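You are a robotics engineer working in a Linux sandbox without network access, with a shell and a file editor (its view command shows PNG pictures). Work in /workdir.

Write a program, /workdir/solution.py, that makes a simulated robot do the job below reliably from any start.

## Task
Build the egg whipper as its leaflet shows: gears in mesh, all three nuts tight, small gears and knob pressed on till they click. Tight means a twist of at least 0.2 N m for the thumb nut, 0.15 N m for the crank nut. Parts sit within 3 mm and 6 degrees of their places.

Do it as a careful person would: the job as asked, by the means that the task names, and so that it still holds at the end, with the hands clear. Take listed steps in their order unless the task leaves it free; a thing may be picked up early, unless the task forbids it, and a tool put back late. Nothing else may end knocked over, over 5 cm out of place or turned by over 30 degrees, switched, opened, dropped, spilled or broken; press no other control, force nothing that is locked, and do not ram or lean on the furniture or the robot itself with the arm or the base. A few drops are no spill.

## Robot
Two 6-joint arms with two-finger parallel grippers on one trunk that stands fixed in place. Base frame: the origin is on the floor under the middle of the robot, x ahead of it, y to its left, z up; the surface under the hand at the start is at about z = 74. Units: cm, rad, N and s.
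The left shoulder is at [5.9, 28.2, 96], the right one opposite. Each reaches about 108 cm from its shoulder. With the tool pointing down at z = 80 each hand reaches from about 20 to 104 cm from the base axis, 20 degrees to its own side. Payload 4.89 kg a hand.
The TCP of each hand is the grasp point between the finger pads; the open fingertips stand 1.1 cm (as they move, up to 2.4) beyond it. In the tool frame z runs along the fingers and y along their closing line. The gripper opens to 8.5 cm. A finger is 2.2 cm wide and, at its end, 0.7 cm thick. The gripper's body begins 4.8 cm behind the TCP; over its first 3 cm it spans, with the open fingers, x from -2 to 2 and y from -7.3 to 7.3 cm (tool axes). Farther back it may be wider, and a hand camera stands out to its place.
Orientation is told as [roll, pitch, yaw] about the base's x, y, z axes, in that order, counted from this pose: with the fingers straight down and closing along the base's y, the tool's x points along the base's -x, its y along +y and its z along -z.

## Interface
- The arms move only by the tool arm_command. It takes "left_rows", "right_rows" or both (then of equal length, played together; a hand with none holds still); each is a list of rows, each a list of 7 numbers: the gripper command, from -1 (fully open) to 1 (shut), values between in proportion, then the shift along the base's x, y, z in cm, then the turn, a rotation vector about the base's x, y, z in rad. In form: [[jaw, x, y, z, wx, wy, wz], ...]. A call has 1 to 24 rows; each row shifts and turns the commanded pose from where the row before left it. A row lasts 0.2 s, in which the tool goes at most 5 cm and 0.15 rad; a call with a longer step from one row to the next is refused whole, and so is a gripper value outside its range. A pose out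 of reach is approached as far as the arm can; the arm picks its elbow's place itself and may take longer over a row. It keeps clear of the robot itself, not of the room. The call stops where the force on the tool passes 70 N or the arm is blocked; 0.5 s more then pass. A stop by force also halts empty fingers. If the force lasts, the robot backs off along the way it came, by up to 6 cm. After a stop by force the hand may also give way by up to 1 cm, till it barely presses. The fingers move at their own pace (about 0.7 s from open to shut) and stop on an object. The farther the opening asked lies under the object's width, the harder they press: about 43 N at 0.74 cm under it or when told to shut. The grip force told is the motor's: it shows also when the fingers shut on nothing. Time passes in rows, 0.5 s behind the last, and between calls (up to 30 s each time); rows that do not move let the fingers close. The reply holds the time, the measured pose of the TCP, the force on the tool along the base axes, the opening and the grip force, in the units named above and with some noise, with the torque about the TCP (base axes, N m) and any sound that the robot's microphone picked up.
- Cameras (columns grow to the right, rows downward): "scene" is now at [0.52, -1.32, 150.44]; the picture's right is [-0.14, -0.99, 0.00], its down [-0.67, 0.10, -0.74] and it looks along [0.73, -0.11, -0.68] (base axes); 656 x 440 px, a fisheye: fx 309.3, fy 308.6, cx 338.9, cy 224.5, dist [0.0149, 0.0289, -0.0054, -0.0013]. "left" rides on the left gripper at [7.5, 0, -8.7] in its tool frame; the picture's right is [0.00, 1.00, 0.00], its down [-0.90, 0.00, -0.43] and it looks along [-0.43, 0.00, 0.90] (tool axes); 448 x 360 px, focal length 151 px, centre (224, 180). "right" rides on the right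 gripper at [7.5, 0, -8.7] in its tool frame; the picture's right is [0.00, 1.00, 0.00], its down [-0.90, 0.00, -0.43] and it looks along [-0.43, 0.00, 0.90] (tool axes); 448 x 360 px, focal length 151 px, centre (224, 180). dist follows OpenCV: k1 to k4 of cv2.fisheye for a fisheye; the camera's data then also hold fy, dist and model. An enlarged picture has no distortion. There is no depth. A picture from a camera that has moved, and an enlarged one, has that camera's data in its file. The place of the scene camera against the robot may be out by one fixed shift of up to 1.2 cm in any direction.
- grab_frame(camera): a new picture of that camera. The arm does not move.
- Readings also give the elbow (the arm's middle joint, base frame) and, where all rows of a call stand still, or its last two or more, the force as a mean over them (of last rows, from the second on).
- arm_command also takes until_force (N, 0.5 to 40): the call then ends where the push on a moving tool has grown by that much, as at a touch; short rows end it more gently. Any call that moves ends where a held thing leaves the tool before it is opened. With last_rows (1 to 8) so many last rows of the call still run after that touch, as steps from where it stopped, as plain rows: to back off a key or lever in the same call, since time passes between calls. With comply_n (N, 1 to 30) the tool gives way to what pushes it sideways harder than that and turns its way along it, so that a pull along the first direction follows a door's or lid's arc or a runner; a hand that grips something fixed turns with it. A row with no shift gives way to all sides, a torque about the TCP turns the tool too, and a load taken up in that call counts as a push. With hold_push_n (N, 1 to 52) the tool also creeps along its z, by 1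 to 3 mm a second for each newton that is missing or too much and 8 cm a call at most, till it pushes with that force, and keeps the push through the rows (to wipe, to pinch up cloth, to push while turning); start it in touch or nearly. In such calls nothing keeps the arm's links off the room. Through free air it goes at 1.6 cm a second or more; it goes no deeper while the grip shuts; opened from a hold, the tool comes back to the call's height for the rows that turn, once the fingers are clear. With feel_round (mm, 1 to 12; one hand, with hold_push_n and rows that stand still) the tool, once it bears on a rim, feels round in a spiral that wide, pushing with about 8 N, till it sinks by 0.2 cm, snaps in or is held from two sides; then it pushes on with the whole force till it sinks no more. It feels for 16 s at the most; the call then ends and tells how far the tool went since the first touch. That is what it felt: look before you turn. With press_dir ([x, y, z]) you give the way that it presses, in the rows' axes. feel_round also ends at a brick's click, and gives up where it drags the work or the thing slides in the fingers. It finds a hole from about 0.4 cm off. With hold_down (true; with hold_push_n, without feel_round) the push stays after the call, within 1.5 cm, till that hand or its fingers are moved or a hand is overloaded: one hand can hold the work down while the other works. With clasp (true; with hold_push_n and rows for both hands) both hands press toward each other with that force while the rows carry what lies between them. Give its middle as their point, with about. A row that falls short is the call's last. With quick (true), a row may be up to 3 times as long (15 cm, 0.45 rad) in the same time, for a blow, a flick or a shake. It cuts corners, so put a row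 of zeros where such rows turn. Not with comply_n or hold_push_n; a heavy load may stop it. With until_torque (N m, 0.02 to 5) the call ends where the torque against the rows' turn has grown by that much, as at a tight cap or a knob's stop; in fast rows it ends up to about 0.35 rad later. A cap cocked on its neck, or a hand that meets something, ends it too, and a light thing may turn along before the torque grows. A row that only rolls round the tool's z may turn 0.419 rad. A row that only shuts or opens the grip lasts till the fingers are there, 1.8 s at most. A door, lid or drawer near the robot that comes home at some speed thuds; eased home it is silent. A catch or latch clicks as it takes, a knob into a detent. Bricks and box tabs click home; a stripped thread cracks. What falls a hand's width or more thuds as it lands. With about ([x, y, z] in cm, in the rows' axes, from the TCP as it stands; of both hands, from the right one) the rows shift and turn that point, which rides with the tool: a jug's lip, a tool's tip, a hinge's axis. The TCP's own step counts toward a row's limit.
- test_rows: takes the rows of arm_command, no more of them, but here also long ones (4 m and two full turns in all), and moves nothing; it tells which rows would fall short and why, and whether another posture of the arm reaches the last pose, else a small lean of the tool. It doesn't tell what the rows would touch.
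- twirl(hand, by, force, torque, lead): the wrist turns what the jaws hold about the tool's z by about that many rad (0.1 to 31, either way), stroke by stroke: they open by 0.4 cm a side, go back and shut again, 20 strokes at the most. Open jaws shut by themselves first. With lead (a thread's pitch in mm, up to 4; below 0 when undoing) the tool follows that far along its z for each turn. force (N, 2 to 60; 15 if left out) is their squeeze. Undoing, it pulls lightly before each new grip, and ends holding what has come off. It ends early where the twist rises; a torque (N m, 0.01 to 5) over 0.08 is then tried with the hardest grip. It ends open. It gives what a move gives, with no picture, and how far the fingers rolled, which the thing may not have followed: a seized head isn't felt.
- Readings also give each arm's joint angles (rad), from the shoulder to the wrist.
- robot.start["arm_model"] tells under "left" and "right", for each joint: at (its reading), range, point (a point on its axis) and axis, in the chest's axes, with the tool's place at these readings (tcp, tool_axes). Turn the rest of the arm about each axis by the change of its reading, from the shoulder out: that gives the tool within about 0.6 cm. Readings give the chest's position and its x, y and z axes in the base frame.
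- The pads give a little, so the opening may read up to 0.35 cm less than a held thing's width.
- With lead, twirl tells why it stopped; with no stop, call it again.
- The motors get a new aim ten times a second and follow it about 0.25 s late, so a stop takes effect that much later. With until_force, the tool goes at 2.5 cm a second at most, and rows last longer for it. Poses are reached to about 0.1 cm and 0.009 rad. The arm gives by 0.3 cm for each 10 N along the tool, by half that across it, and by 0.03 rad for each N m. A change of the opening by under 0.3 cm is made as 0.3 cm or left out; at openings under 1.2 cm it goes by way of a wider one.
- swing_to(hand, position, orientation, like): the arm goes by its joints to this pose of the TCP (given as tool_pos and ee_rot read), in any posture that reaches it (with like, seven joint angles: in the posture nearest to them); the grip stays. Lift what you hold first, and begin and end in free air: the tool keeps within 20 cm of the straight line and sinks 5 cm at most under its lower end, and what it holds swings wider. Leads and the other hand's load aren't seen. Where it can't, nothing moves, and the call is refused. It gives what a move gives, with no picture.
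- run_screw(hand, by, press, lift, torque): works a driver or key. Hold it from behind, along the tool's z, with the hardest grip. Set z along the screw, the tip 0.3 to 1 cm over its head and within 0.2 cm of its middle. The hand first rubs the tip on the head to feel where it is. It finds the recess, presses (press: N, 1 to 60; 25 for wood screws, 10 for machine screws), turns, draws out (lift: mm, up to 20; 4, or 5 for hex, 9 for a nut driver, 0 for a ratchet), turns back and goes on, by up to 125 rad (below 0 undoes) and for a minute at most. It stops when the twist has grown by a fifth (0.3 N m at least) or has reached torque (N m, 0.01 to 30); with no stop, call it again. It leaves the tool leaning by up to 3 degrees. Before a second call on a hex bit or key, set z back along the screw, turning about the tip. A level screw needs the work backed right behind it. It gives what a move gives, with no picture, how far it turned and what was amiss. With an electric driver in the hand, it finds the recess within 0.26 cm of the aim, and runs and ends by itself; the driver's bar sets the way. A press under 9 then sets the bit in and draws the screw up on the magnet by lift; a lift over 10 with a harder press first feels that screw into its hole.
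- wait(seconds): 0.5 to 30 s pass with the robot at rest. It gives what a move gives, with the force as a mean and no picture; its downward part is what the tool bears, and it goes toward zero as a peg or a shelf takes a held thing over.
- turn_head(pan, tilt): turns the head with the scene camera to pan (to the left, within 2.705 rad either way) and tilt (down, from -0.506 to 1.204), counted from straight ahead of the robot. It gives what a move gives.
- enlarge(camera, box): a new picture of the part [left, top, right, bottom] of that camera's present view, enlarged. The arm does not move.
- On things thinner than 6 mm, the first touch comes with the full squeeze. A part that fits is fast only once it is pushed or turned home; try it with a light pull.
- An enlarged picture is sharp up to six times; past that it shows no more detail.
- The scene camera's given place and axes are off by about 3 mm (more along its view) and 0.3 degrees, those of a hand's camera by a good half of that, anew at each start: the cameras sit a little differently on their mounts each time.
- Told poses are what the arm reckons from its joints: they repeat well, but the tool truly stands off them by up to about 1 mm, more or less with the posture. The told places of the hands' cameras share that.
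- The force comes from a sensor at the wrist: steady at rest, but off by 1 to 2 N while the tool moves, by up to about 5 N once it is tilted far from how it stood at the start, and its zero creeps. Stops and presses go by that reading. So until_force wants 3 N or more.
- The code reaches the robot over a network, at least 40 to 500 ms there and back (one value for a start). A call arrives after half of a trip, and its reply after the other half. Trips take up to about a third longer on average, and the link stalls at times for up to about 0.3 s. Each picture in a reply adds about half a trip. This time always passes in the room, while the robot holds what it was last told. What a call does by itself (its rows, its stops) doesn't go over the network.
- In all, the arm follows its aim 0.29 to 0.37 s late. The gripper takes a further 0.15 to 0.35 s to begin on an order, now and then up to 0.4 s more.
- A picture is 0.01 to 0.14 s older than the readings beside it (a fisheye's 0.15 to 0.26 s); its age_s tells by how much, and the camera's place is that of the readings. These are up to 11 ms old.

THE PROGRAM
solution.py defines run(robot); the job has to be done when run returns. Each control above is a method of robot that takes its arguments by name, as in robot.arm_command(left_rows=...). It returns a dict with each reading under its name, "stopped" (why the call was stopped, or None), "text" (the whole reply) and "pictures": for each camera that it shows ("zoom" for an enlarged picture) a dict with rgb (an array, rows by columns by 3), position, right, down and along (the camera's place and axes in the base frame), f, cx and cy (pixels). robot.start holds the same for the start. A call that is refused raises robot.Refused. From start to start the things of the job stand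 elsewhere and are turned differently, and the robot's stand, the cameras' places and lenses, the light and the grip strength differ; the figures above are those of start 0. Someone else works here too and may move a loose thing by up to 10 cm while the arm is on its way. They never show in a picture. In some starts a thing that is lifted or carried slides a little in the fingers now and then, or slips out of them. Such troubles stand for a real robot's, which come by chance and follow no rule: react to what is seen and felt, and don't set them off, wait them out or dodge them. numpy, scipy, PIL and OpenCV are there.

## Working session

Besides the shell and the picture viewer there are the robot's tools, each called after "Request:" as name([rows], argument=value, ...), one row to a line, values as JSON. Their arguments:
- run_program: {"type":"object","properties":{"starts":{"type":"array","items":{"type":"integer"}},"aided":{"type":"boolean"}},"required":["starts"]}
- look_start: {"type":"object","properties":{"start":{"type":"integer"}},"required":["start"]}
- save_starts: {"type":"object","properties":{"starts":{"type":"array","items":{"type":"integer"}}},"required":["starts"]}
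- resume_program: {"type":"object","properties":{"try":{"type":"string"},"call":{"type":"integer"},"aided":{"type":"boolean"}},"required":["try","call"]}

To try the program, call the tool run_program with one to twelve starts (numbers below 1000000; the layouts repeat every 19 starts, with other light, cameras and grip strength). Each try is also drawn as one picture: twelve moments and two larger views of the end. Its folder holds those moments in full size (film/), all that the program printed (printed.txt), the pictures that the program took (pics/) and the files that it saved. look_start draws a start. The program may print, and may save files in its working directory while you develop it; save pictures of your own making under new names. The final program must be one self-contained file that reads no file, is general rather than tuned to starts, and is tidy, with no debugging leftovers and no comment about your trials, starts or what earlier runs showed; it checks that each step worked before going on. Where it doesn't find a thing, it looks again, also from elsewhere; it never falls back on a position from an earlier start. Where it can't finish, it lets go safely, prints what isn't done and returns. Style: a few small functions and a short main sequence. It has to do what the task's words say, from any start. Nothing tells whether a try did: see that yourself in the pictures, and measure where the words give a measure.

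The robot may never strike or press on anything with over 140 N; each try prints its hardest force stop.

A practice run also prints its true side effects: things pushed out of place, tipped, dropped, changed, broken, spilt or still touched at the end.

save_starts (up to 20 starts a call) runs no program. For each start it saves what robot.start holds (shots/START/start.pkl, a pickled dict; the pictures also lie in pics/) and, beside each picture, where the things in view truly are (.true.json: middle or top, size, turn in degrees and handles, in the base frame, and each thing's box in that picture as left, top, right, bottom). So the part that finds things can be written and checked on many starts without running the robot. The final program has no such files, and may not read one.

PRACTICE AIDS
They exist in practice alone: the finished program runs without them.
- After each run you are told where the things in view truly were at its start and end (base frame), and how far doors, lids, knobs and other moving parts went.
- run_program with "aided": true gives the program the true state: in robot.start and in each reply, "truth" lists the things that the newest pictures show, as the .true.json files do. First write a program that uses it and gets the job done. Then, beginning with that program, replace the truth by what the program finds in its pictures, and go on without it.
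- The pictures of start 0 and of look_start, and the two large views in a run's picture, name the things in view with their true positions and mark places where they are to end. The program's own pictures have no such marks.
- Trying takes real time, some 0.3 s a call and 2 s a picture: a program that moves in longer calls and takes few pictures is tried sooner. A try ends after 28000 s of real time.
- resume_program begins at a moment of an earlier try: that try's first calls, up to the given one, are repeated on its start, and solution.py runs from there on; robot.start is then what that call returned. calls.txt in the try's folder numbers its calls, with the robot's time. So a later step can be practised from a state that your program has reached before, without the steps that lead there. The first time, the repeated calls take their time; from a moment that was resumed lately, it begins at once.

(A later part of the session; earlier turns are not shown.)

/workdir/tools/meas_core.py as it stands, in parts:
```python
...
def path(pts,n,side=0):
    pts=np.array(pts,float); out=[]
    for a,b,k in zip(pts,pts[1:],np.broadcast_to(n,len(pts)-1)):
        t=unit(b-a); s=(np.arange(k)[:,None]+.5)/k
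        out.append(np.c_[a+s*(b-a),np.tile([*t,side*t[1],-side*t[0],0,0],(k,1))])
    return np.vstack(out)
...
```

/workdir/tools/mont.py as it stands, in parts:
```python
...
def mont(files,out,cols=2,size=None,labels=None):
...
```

View /tmp/a.png

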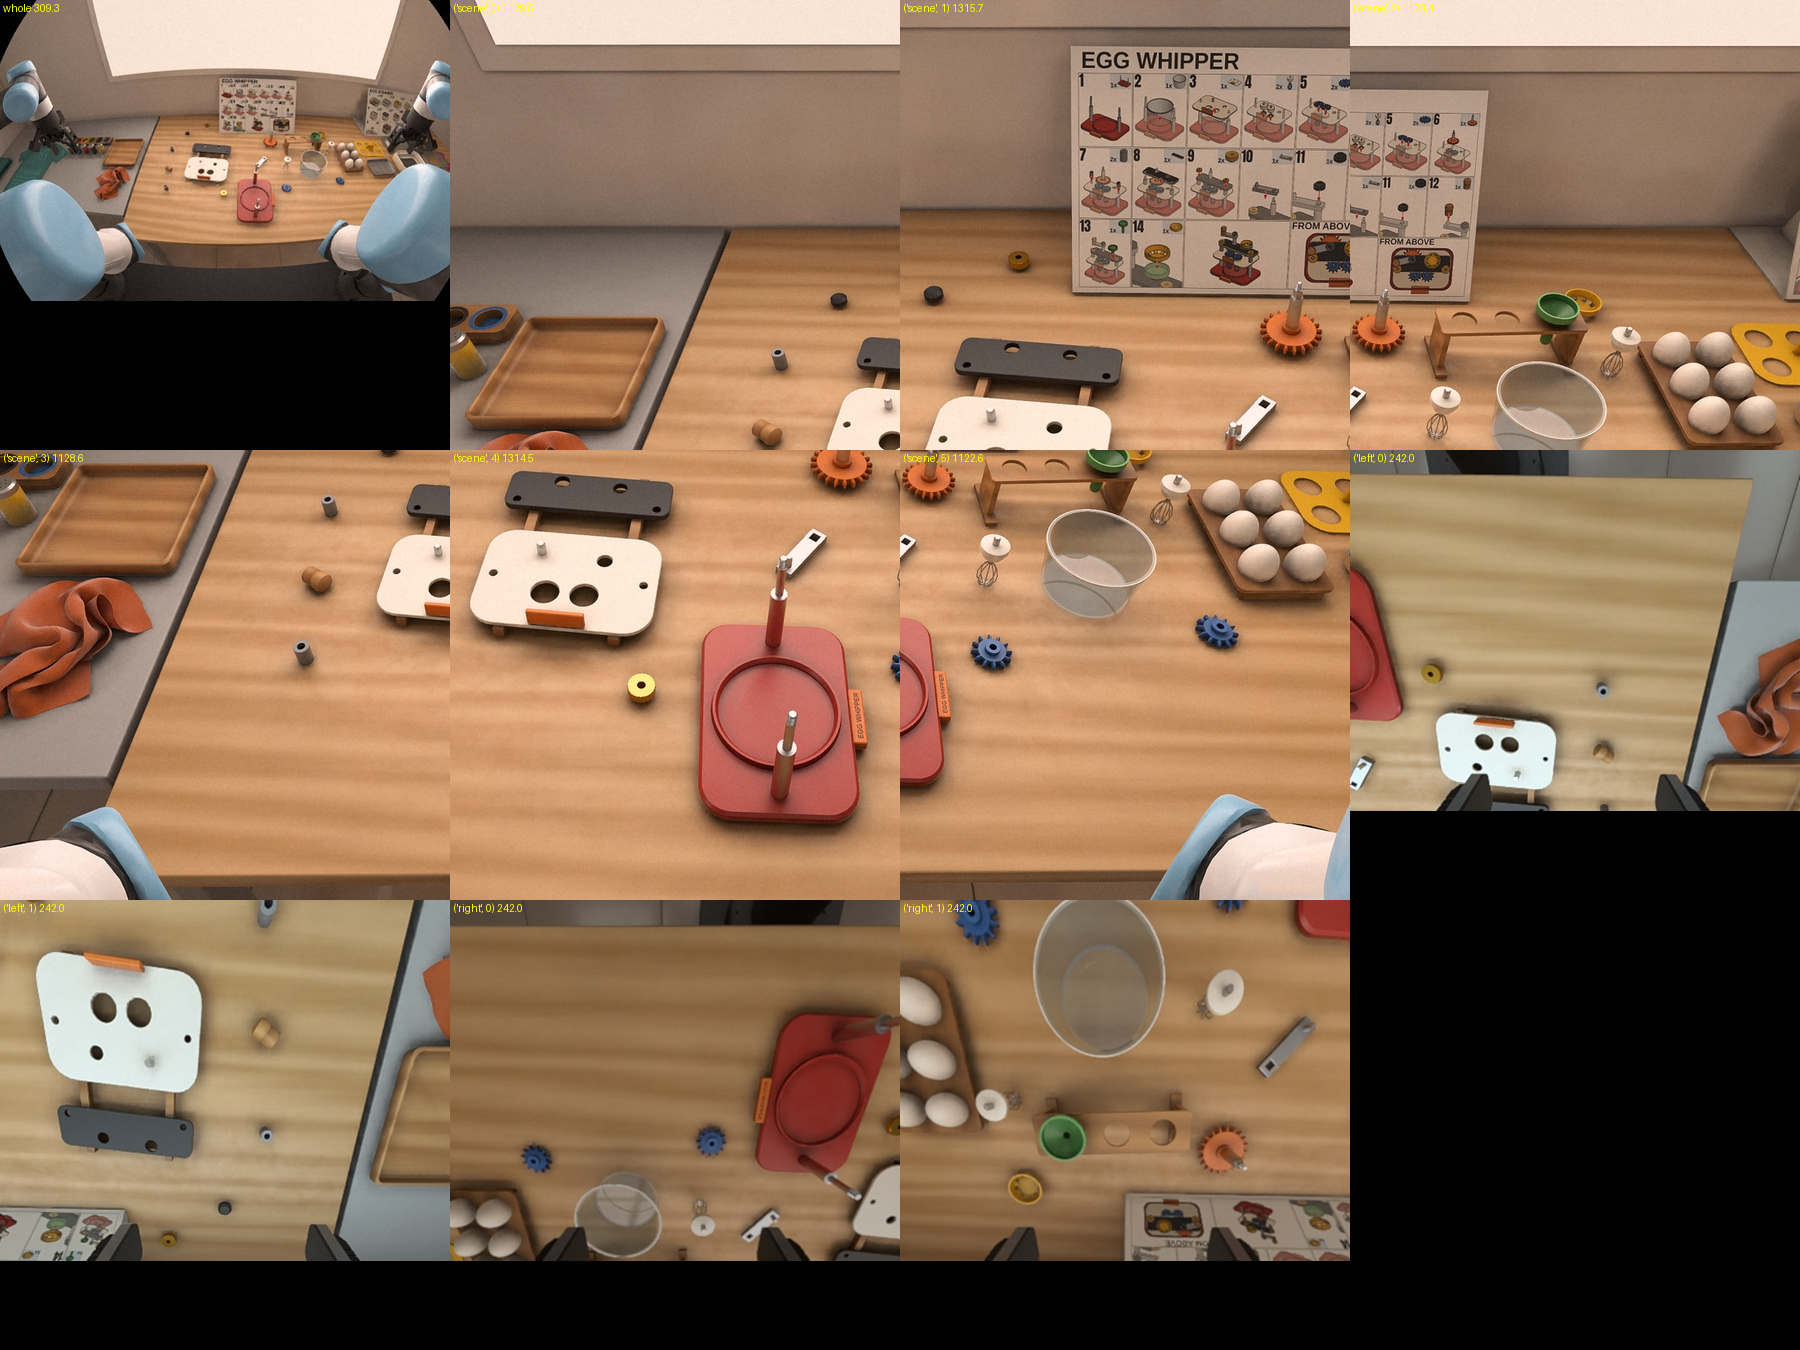

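```bash
cd /workdir && ls -la . tools src runs | head -100
```

```text
.:
total 40
drwxr-xr-x  8 agent agent 4096 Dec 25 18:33 .
drwxr-xr-x 22 root  root  4096 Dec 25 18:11 ..
drwxr-xr-x  2 agent agent 4096 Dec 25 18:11 pics
drwxr-xr-x 25 agent agent 4096 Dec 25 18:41 runs
drwxr-xr-x 21 agent agent 4096 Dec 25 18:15 shots
-rw-r--r--  1 agent agent 2200 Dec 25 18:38 solution.py
drwxr-xr-x  2 agent agent 4096 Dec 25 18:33 src
drwxr-xr-x  3 agent agent 4096 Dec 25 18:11 start0
drwxr-xr-x  2 agent agent 4096 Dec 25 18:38 tools

runs:
total 100
drwxr-xr-x 25 agent agent 4096 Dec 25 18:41 .
drwxr-xr-x  8 agent agent 4096 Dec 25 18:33 ..
drwxr-xr-x  3 agent agent 4096 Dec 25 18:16 002_start1
drwxr-xr-x  4 agent agent 4096 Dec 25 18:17 003_start0
drwxr-xr-x  4 agent agent 4096 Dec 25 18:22 004_start0
drwxr-xr-x  4 agent agent 4096 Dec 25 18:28 005_start0
drwxr-xr-x  4 agent agent 4096 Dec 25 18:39 006_start19
drwxr-xr-x  4 agent agent 4096 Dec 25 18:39 006_start20
drwxr-xr-x  4 agent agent 4096 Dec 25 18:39 006_start21
drwxr-xr-x  4 agent agent 4096 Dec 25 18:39 006_start22
drwxr-xr-x  4 agent agent 4096 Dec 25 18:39 006_start23
drwxr-xr-x  4 agent agent 4096 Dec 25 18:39 006_start24
drwxr-xr-x  4 agent agent 4096 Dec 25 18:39 006_start25
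drwxr-xr-x  4 agent agent 4096 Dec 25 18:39 006_start26
drwxr-xr-x  4 agent agent 4096 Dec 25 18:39 006_start27
drwxr-xr-x  4 agent agent 4096 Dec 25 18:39 006_start28
drwxr-xr-x  4 agent agent 4096 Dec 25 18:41 007_start29
drwxr-xr-x  4 agent agent 4096 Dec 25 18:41 007_start30
drwxr-xr-x  4 agent agent 4096 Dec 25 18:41 007_start31
drwxr-xr-x  4 agent agent 4096 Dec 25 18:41 007_start32
drwxr-xr-x  4 agent agent 4096 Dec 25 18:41 007_start33
drwxr-xr-x  4 agent agent 4096 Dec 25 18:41 007_start34
drwxr-xr-x  4 agent agent 4096 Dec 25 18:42 007_start35
drwxr-xr-x  4 agent agent 4096 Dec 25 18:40 007_start36
drwxr-xr-x  4 agent agent 4096 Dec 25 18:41 007_start37

src:
total 8
drwxr-xr-x 2 agent agent 4096 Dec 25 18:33 .
drwxr-xr-x 8 agent agent 4096 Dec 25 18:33 ..

tools:
total 64
drwxr-xr-x 2 agent agent 4096 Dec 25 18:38 .
drwxr-xr-x 8 agent agent 4096 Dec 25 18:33 ..
-rw-r--r-- 1 agent agent  176 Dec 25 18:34 calL.npy
-rw-r--r-- 1 agent agent  176 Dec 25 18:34 calR.npy
-rw-r--r-- 1 agent agent 2119 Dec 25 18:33 meas.py
-rw-r--r-- 1 agent agent 1346 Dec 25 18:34 meas2.py
-rw-r--r-- 1 agent agent 3217 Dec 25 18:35 meas3.py
-rw-r--r-- 1 agent agent 3597 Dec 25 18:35 meas4.py
-rw-r--r-- 1 agent agent 4408 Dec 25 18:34 meas_core.py
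-rw-r--r-- 1 agent agent  783 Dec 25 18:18 mont.py
-rw-r--r-- 1 agent agent 1330 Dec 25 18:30 rect.py
-rw-r--r-- 1 agent agent 1519 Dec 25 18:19 s1.py
-rw-r--r-- 1 agent agent 3163 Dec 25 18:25 s2.py
-rw-r--r-- 1 agent agent  789 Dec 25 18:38 s3.py
-rw-r--r-- 1 agent agent 1411 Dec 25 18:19 survey_lib.py
## measured geometry (cm). W frame: x along posts, label/tab at -y
base: slab 10.5x7.2 (half) r3 top z1.2; ring ro6.02 ri~5.55 z~1.85; posts x=+-8.2 shoulder r.8 z9.2, post r.4 top z14.4 r.3 (thread from 13.2); label half 3x.6 y-7.8 z.66
deck: half 9.7x6.6 r3, thick~.5; post holes r.455; beater holes (+-2.1,-2) r1.54; funnel hole (3.5,3) r.85; pin (-3.55,3.41) h1.6 r.5 top r.32; tab half 3x.27 y-6.13 h2.0
bridge: half 9.7x2.87 r1.2 centre y1.865 thick .8 (on rails z1.4); post holes r.5; shaft hole r.925; funnel hole r.85
sleeve r.9 (top .85) hole .455 h2.7; nut r1.4(top1.35) hole .42 h1.5; cnut 12-gon r1.25 h1.6 top r.8 (cyl to 1.1)
sgear body r1.62 z1.0, hub r.87 z1.6, hole .42, 12 teeth tip 2.38; lgear body r3.03 z1.6, hub r1.1 z2.2, 20 teeth tip 3.78 (teeth at 0 deg = square face normal), shaft r.8 to z7 (top r.68), square half .45 to 7.9, thread r.3 to 9.07 (top r.22)
crank: square hole half .49 at origin, bar x -1..6.45 half w .98 thick 1, pin x5.55 r.4 top z2.45 r.27. leaflet crank direction ~195deg in W
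knob: r1.15 z0..1.6, r1.3 at 2.4, 1.15 at 3.1, top 3.35; hole at z=0 end. beater: collar r1.78 z6.5-7.3, boss r1.48, pin r.39 top 8.5, whisk r1.25 (in rack +0.8)
funnel rim r2.71/2.45 z5.5-6.6, stem r.7 to z4.2 (in rack +2.8); strainer rim r2.71/2.45 h1.8; bowl rim r6.25-6.32 z7.55
leaflet 42x30 board, top edge z~100.5, 14.5 behind foot; wall ~20 behind leaflet foot; rack top 20.3x5 z81.3 holes -5.85(r1.68),0(r1.68),+6.3(r1.02), feet 8.2x1.6 at +-9.15; eggs r2.2 top~81
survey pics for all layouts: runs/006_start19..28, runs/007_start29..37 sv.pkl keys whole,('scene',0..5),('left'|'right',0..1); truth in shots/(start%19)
```

```bash
cd /workdir && cat tools/meas_core.py && cat tools/survey_lib.py && cat tools/s3.py && cat tools/mont.py
```

```text
import numpy as np, cv2
from scipy.spatial.transform import Rotation
def rot(v): return Rotation.from_rotvec(v).as_matrix()
def unit(v): return v/(np.linalg.norm(v,axis=-1,keepdims=True)+1e-9)
def ring(r,z,x=0.,y=0.,side=0,n=None):
    n=n or 60; a=np.arange(n)*2*np.pi/n; o=np.c_[np.cos(a),np.sin(a),0*a]
    return np.c_[r*o+[x,y,z],-o[:,1],o[:,0],0*a,side*o,0*a]
def path(pts,n,side=0):
    pts=np.array(pts,float); out=[]
    for a,b,k in zip(pts,pts[1:],np.broadcast_to(n,len(pts)-1)):
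        t=unit(b-a); s=(np.arange(k)[:,None]+.5)/k
        out.append(np.c_[a+s*(b-a),np.tile([*t,side*t[1],-side*t[0],0,0],(k,1))])
    return np.vstack(out)
def flank(r0,z0,r1,z1,x=0.,y=0.,n=6):
    s=(np.arange(n)+.5)/n
    one=np.c_[0*s+x,0*s+y,z0+s*(z1-z0),np.tile([0,0,1,0,0,0],(n,1))]; r=r0+s*(r1-r0)
    return np.vstack([np.c_[one,r],np.c_[one,-r]])
def slab(a,b,c,z,y=0.,side=0,n=(14,10)):
    out=[path([[-a+c,y-b,z],[a-c,y-b,z]],n[0],side),path([[a,y-b+c,z],[a,y+b-c,z]],n[1],side),path([[a-c,y+b,z],[-a+c,y+b,z]],n[0],side),path([[-a,y+b-c,z],[-a,y-b+c,z]],n[1],side)]
    if c>0:
        for i,(sx,sy) in enumerate([(1,1),(-1,1),(-1,-1),(1,-1)]): out.append(ring(c,z,sx*(a-c),y+sy*(b-c),side,20)[5*i+1:5*i+5])
    return np.vstack(out)
def placed(E,R,t): return np.c_[E[:,:3]@R.T+t,E[:,3:6]@R.T,E[:,6:9]@R.T,E[:,9]]
class View:
    def __init__(s,pic):
        s.rgb=cv2.GaussianBlur(pic['rgb'].astype('f4'),(0,0),.8); s.eye=np.array(pic['position']); s.axes=unit(np.array([pic['right'],pic['down'],pic['along']]))
        s.f=pic['f']; s.c=np.array([pic['cx'],pic['cy']])-.5; s.p=pic.get('p'); s.R=pic.get('R')
    def project(s,P):
        v=(P-s.eye)@s.axes.T; return s.c+s.f*v[...,:2]/v[...,2:]
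    def edges(s,E):
        to=s.eye-E[:,:3]; P=E[:,:3]+E[:,9:]*unit(np.cross(E[:,3:6],to))
        uv=s.project(P); t=unit(s.project(P+.01*E[:,3:6])-uv)
        h,w=s.rgb.shape[:2]
        ok=((E[:,6:9]*to).sum(1)>=0)&(uv>3).all(1)&(uv<[w-4,h-4]).all(1)
        return uv,np.c_[-t[:,1],t[:,0]],ok
    def sample(s,uv): return cv2.remap(s.rgb,uv.astype('f4'),None,cv2.INTER_LINEAR,borderMode=cv2.BORDER_REPLICATE)
    def find(s,uv,n,w):
        d=np.arange(-2*w-1.5,2*w+1.6,.5); t=np.c_[n[:,1],-n[:,0]]
        pr=sum(s.sample(uv[:,None]+d[None,:,None]*n[:,None]+k*t[:,None]) for k in(-1.2,0,1.2))/3
        g=np.linalg.norm(pr[:,2:]-pr[:,:-2],axis=2); d=d[2:-2]; l,m,r=g[:,:-2],g[:,1:-1],g[:,2:]
        sc=np.where((m>=l)&(m>r)&(m>2.5),np.sqrt(m)*np.exp(-.5*(d/w)**2),0); i=sc.argmax(1); k=np.arange(len(i))
        l,m,r=l[k,i],m[k,i],r[k,i]
        return d[i]+.25*(l-r)/np.minimum(l-2*m+r,-1e-6),sc[k,i]>0,m
def fit(views,locate,x0,sigma,widths=(10,7,5,3,2,1.5,1.5)):
    x=np.array(x0,float); x0=x.copy(); sigma=np.array(sigma,float)
    for w in widths:
        J=[];r=[];W=[];info=[]
        for v in views:
            uv,n,ok=v.edges(locate(x,v)); d,f,m=v.find(uv,n,w); f&=ok
            Jv=np.stack([((v.edges(locate(x+1e-4*e,v))[0]-uv)*n).sum(1)/1e-4 for e in np.eye(len(x))],1)
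            J.append(Jv[f]);r.append(d[f]);W.append(np.minimum(m[f]/12,1)); info.append((uv,n,d,f,ok))
        J=np.vstack(J);r=np.concatenate(r);W=np.concatenate(W); dx=0*x
        for it in range(6):
            e=r-J@dx; k=W/(1+(e/(.35*w))**2)**2/max(1,(w/3))**2
            H=J.T@(J*k[:,None])+np.diag(1/sigma**2); dx=np.linalg.solve(H,J.T@(k*r)-(x-x0)/sigma**2)
        x+=dx
    return x,np.sqrt(np.diag(np.linalg.inv(H))),info
def draw(v,inf,z=2):
    im=cv2.resize(v.rgb.clip(0,255).astype('u1'),None,fx=z,fy=z,interpolation=cv2.INTER_CUBIC); uv,n,d,f,ok=inf
    for a,dd,ff,o in zip(uv,d,f,ok):
        if o: cv2.circle(im,tuple(int(x) for x in ((a+.5)*z-.5)*16),20,(0,255,0) if ff and abs(dd)<.8 else (255,0,0),-1,cv2.LINE_AA,4)
    return im
def grad(v):
    if not hasattr(v,'g'):
        gx,gy=cv2.Sobel(v.rgb,-1,1,0)/8,cv2.Sobel(v.rgb,-1,0,1)/8
        a,b,c=(gx*gx).sum(2),(gy*gy).sum(2),(gx*gy).sum(2); m=np.sqrt(a+b)+1e-6
        v.g=np.dstack([a-b,2*c])/(m*m)[...,None]*(m/(m+6))[...,None]
    return v.g
def search(v,E,span,step):
    g=np.arange(-span,span+1e-6,step); D=np.array([[a,b,0] for a in g for b in g])
    uv,n,ok=v.edges(E); P=E[ok,:3]; n=n[ok]; off=(uv[ok]-v.project(P))
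    uv=v.project(P[None]+D[:,None])+off
    s=cv2.remap(grad(v),uv.astype('f4'),None,cv2.INTER_LINEAR)
    s=(s[...,0]*(n[:,0]**2-n[:,1]**2)+s[...,1]*2*n[:,0]*n[:,1]).mean(1)
    return D[s.argmax()],s.max()
import numpy as np, pickle, time
from scipy.spatial.transform import Rotation as Rot
R0=np.diag([-1.,1,-1])
def Rz(a): return Rot.from_rotvec([0,0,a]).as_matrix()
class Arm:
    def __init__(s,robot,side):
        s.robot,s.side,s.jaw=robot,side,-1.; s.take(robot.start)
    def take(s,r):
        s.r=r; s.p=np.array(r[s.side+'_tool_pos']); s.R=Rot.from_euler('xyz',r[s.side+'_ee_rot']).as_matrix()@R0
        s.F=np.array(r[s.side+'_contact_force']); s.M=np.array(r[s.side+'_moment']); s.open=r[s.side+'_opening']; s.q=r[s.side+'_joint angles']
        return r
    def rows(s,rows,**k):
        return s.take(s.robot.arm_command(**{s.side+'_rows':[[float(x) for x in r] for r in rows]},**k))
    def go(s,p,R=None,step=4.,w=None,**k):
        d=np.array(p)-s.p
        if w is None: w=np.zeros(3) if R is None else Rot.from_matrix(R@s.R.T).as_rotvec()
        n=int(max(1,np.ceil(np.linalg.norm(d)/step),np.ceil(np.linalg.norm(w)/.14)))
        rows=[[s.jaw,*(d/n),*(w/n)]]*n
        for i in range(0,n,24): r=s.rows(rows[i:i+24],**k)
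        return r
    def snap(s,P,rad):
        c=s.p+s.R@[7.5,0,-8.7]; v=s.R.T@(np.array(P)-c)
        x,y,z=v[1],v@[-.9018,0,-.4322],v@[-.4322,0,.9018]
        u,w=224+151.3*x/z,180+151.3*y/z; h=max(38,151.3*rad/z*1.1)
        r=s.robot.enlarge(camera=s.side,box=[max(0,int(u-h)),max(0,int(w-h)),min(448,int(u+h)),min(360,int(w+h))])
        return r['pictures']['zoom']
def run(robot):
    L,R=Arm(robot,'left'),Arm(robot,'right')
    out={}
    L.go([L.p[0],L.p[1],108]);L.go([38,52,112]); R.go([R.p[0],R.p[1],108]); R.go([38,-54,112])
    robot.turn_head(pan=0,tilt=.8)
    out['whole']=robot.grab_frame(camera='scene')['pictures']['scene']
    for i,(u,v) in enumerate([(u,v) for v in (175,275) for u in (225,338,455)]):
        out['scene',i]=robot.enlarge(camera='scene',box=[u-72,v-72,u+72,v+72])['pictures']['zoom']
    for a,pts in ((L,[(50,24),(75,24)]),(R,[(50,-30),(78,-36)])):
        for i,(x,y) in enumerate(pts):
            a.go([x,y,103],R0)
            p=robot.enlarge(camera=a.side,box=[84,0,364,225])['pictures']['zoom']; p['p']=a.p;p['R']=a.R; out[a.side,i]=p
        if a is L: a.go([38,52,112])
    pickle.dump(out,open('sv.pkl','wb'))
import sys
from PIL import Image, ImageDraw
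def mont(files,out,cols=2,size=None,labels=None):
    ims=[Image.open(f).convert('RGB') if isinstance(f,str) else Image.fromarray(f) for f in files]
    if size: ims=[m.resize((size,int(m.height*size/m.width)),Image.LANCZOS) for m in ims]
    w=max(m.width for m in ims);h=max(m.height for m in ims)
    o=Image.new('RGB',(w*cols,h*((len(ims)+cols-1)//cols)))
    d=ImageDraw.Draw(o)
    for i,m in enumerate(ims):
        o.paste(m,((i%cols)*w,(i//cols)*h))
        l=labels[i] if labels else (files[i][-30:] if isinstance(files[i],str) else str(i))
        d.text(((i%cols)*w+3,(i//cols)*h+2),str(l),fill=(255,255,0))
    o.save(out)
if __name__=='__main__':
    mont(sys.argv[3:],'/tmp/a.png',int(sys.argv[1]),int(sys.argv[2]) or None)
```

View /workdir/start0/pics/000_scene.png

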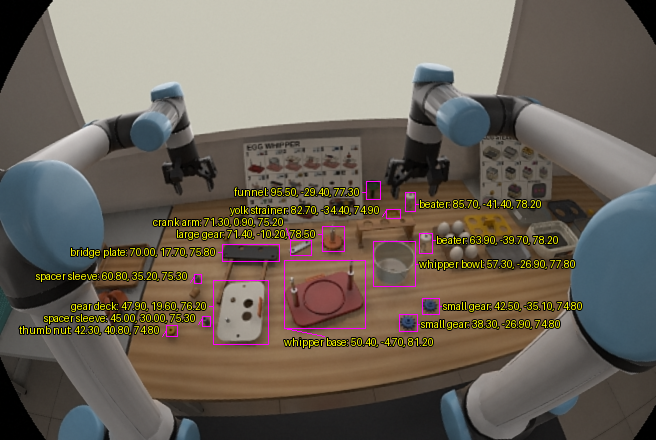

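```bash
cd /workdir && python3 -c "
import pickle,sys
sys.path.insert(0,'tools')
from mont import mont
d=pickle.load(open('runs/006_start19/sv.pkl','rb'))
mont([d['scene',i]['rgb'] for i in range(6)],'/tmp/a.png',3,600)
d=pickle.load(open('runs/005_start0/sv.pkl','rb'))
print(list(d.keys()))
d=pickle.load(open('runs/004_start0/sv.pkl','rb'))
print(list(d.keys()))
"; cat shots/0/pics/*scene*.true.json | head -60; ls shots/0/pics
```

```text
[('jaw', -1), ('jaw', -0.5), ('jaw', 0), ('jaw', 0.4), ('jaw', 0.7), ('jaw', 1), ('grip', 0), ('grip', 1), ('grip', 2), ('beater', 4), ('funnel', 4), ('lgear', 4), ('post', 4), ('scene', 0), ('leaf', 0), ('rack', 0), ('leaf', 1)]
[('deck', 0), ('deck', 1), ('deck', 2), ('deck', 3), ('bridge', 0), ('bridge', 1), ('bridge', 2), ('bridge', 3), ('sleeve', 0), ('sleeve', 1), ('sleeve', 2), ('sleeve', 3), ('nut', 0), ('nut', 1), ('nut', 2), ('nut', 3), ('knob', 0), ('knob', 1), ('knob', 2), ('knob', 3), ('cnut', 0), ('cnut', 1), ('cnut', 2), ('cnut', 3), ('crank', 0), ('crank', 1), ('crank', 2), ('crank', 3), ('base', 0), ('base', 1), ('base', 2), ('base', 3), ('sgear', 0), ('sgear', 1), ('sgear', 2), ('sgear', 3), ('bowl', 0), ('bowl', 1), ('bowl', 2), ('bowl', 3), ('lgear', 0), ('lgear', 1), ('lgear', 2), ('lgear', 3), ('beater', 0), ('beater', 1), ('beater', 2), ('beater', 3), ('strainer', 0), ('strainer', 1), ('strainer', 2), ('strainer', 3), ('funnel', 0), ('funnel', 1), ('funnel', 2), ('funnel', 3)]
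{"time_s": 0.0, "things": [{"name": "whipper base", "centre": [50.4, -4.7, 81.2], "size": [21.0, 15.6, 14.4], "yaw": 104.0, "tilt": 0, "foot_top_z": [74.0, 88.4], "box": [284, 260, 365, 328]}, {"name": "whipper bowl", "centre": [57.3, -26.9, 77.8], "size": [12.5, 12.5, 7.6], "yaw": -71.0, "tilt": 0, "foot_top_z": [74.0, 81.5], "box": [373, 241, 415, 286]}, {"name": "gear deck", "centre": [47.9, 19.6, 76.2], "size": [19.4, 13.2, 2.5], "yaw": -4.0, "tilt": 6, "foot_top_z": [73.9, 78.6], "box": [213, 280, 268, 344]}, {"name": "bridge plate", "centre": [70.0, 17.7, 75.8], "size": [19.4, 5.8, 0.8], "yaw": -100.0, "tilt": 0, "foot_top_z": [75.4, 76.2], "box": [222, 244, 279, 261]}, {"name": "beater", "centre": [85.7, -41.4, 78.2], "size": [3.6, 3.6, 8.5], "yaw": 165.0, "tilt": 0, "foot_top_z": [74.0, 82.5], "box": [405, 192, 415, 211]}, {"name": "beater", "centre": [63.9, -39.7, 78.2], "size": [3.6, 3.6, 8.5], "yaw": 174.0, "tilt": 0, "foot_top_z": [74.0, 82.5], "box": [419, 233, 432, 253]}, {"name": "large gear", "centre": [71.4, -10.2, 78.5], "size": [7.6, 7.6, 9.0], "yaw": 31.0, "tilt": 0, "foot_top_z": [74.0, 83.1], "box": [322, 226, 344, 251]}, {"name": "spacer sleeve", "centre": [60.8, 35.2, 75.3], "size": [1.8, 1.8, 2.7], "yaw": -49.0, "tilt": 0, "foot_top_z": [74.0, 76.7], "box": [194, 274, 201, 283]}, {"name": "spacer sleeve", "centre": [45.0, 30.0, 75.3], "size": [1.8, 1.8, 2.7], "yaw": -47.0, "tilt": 0, "foot_top_z": [74.0, 76.7], "box": [202, 316, 210, 326]}, {"name": "crank arm", "centre": [71.3, 0.9, 75.2], "size": [7.5, 2.0, 2.4], "yaw": -61.0, "tilt": 0, "foot_top_z": [74.0, 76.4], "box": [290, 240, 311, 255]}, {"name": "funnel", "centre": [95.5, -29.4, 77.3], "size": [5.4, 5.4, 6.6], "yaw": -68.0, "tilt": 0, "foot_top_z": [74.0, 80.6], "box": [366, 181, 380, 199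]}, {"name": "yolk strainer", "centre": [82.7, -34.4, 74.9], "size": [5.4, 5.4, 1.8], "yaw": 80.0, "tilt": 0, "foot_top_z": [74.0, 75.8], "box": [386, 209, 400, 218]}, {"name": "small gear", "centre": [38.3, -26.9, 74.8], "size": [4.8, 4.8, 1.6], "yaw": -76.0, "tilt": 0, "foot_top_z": [74.0, 75.6], "box": [399, 314, 417, 331]}, {"name": "small gear", "centre": [42.5, -35.1, 74.8], "size": [4.8, 4.8, 1.6], "yaw": 21.0, "tilt": 0, "foot_top_z": [74.0, 75.6], "box": [422, 298, 439, 314]}, {"name": "thumb nut", "centre": [79.0, 27.4, 74.8], "size": [2.8, 2.8, 1.5], "yaw": -52.0, "tilt": 0, "foot_top_z": [74.0, 75.5]}, {"name": "thumb nut", "centre": [42.3, 40.8, 74.8], "size": [2.8, 2.8, 1.5], "yaw": 52.0, "tilt": 0, "foot_top_z": [74.0, 75.5], "box": [166, 325, 177, 336]}]}000_left.json
000_left.png
000_left.true.json
000_right.json
000_right.png
000_right.true.json
000_scene.json
000_scene.png
000_scene.true.json
```

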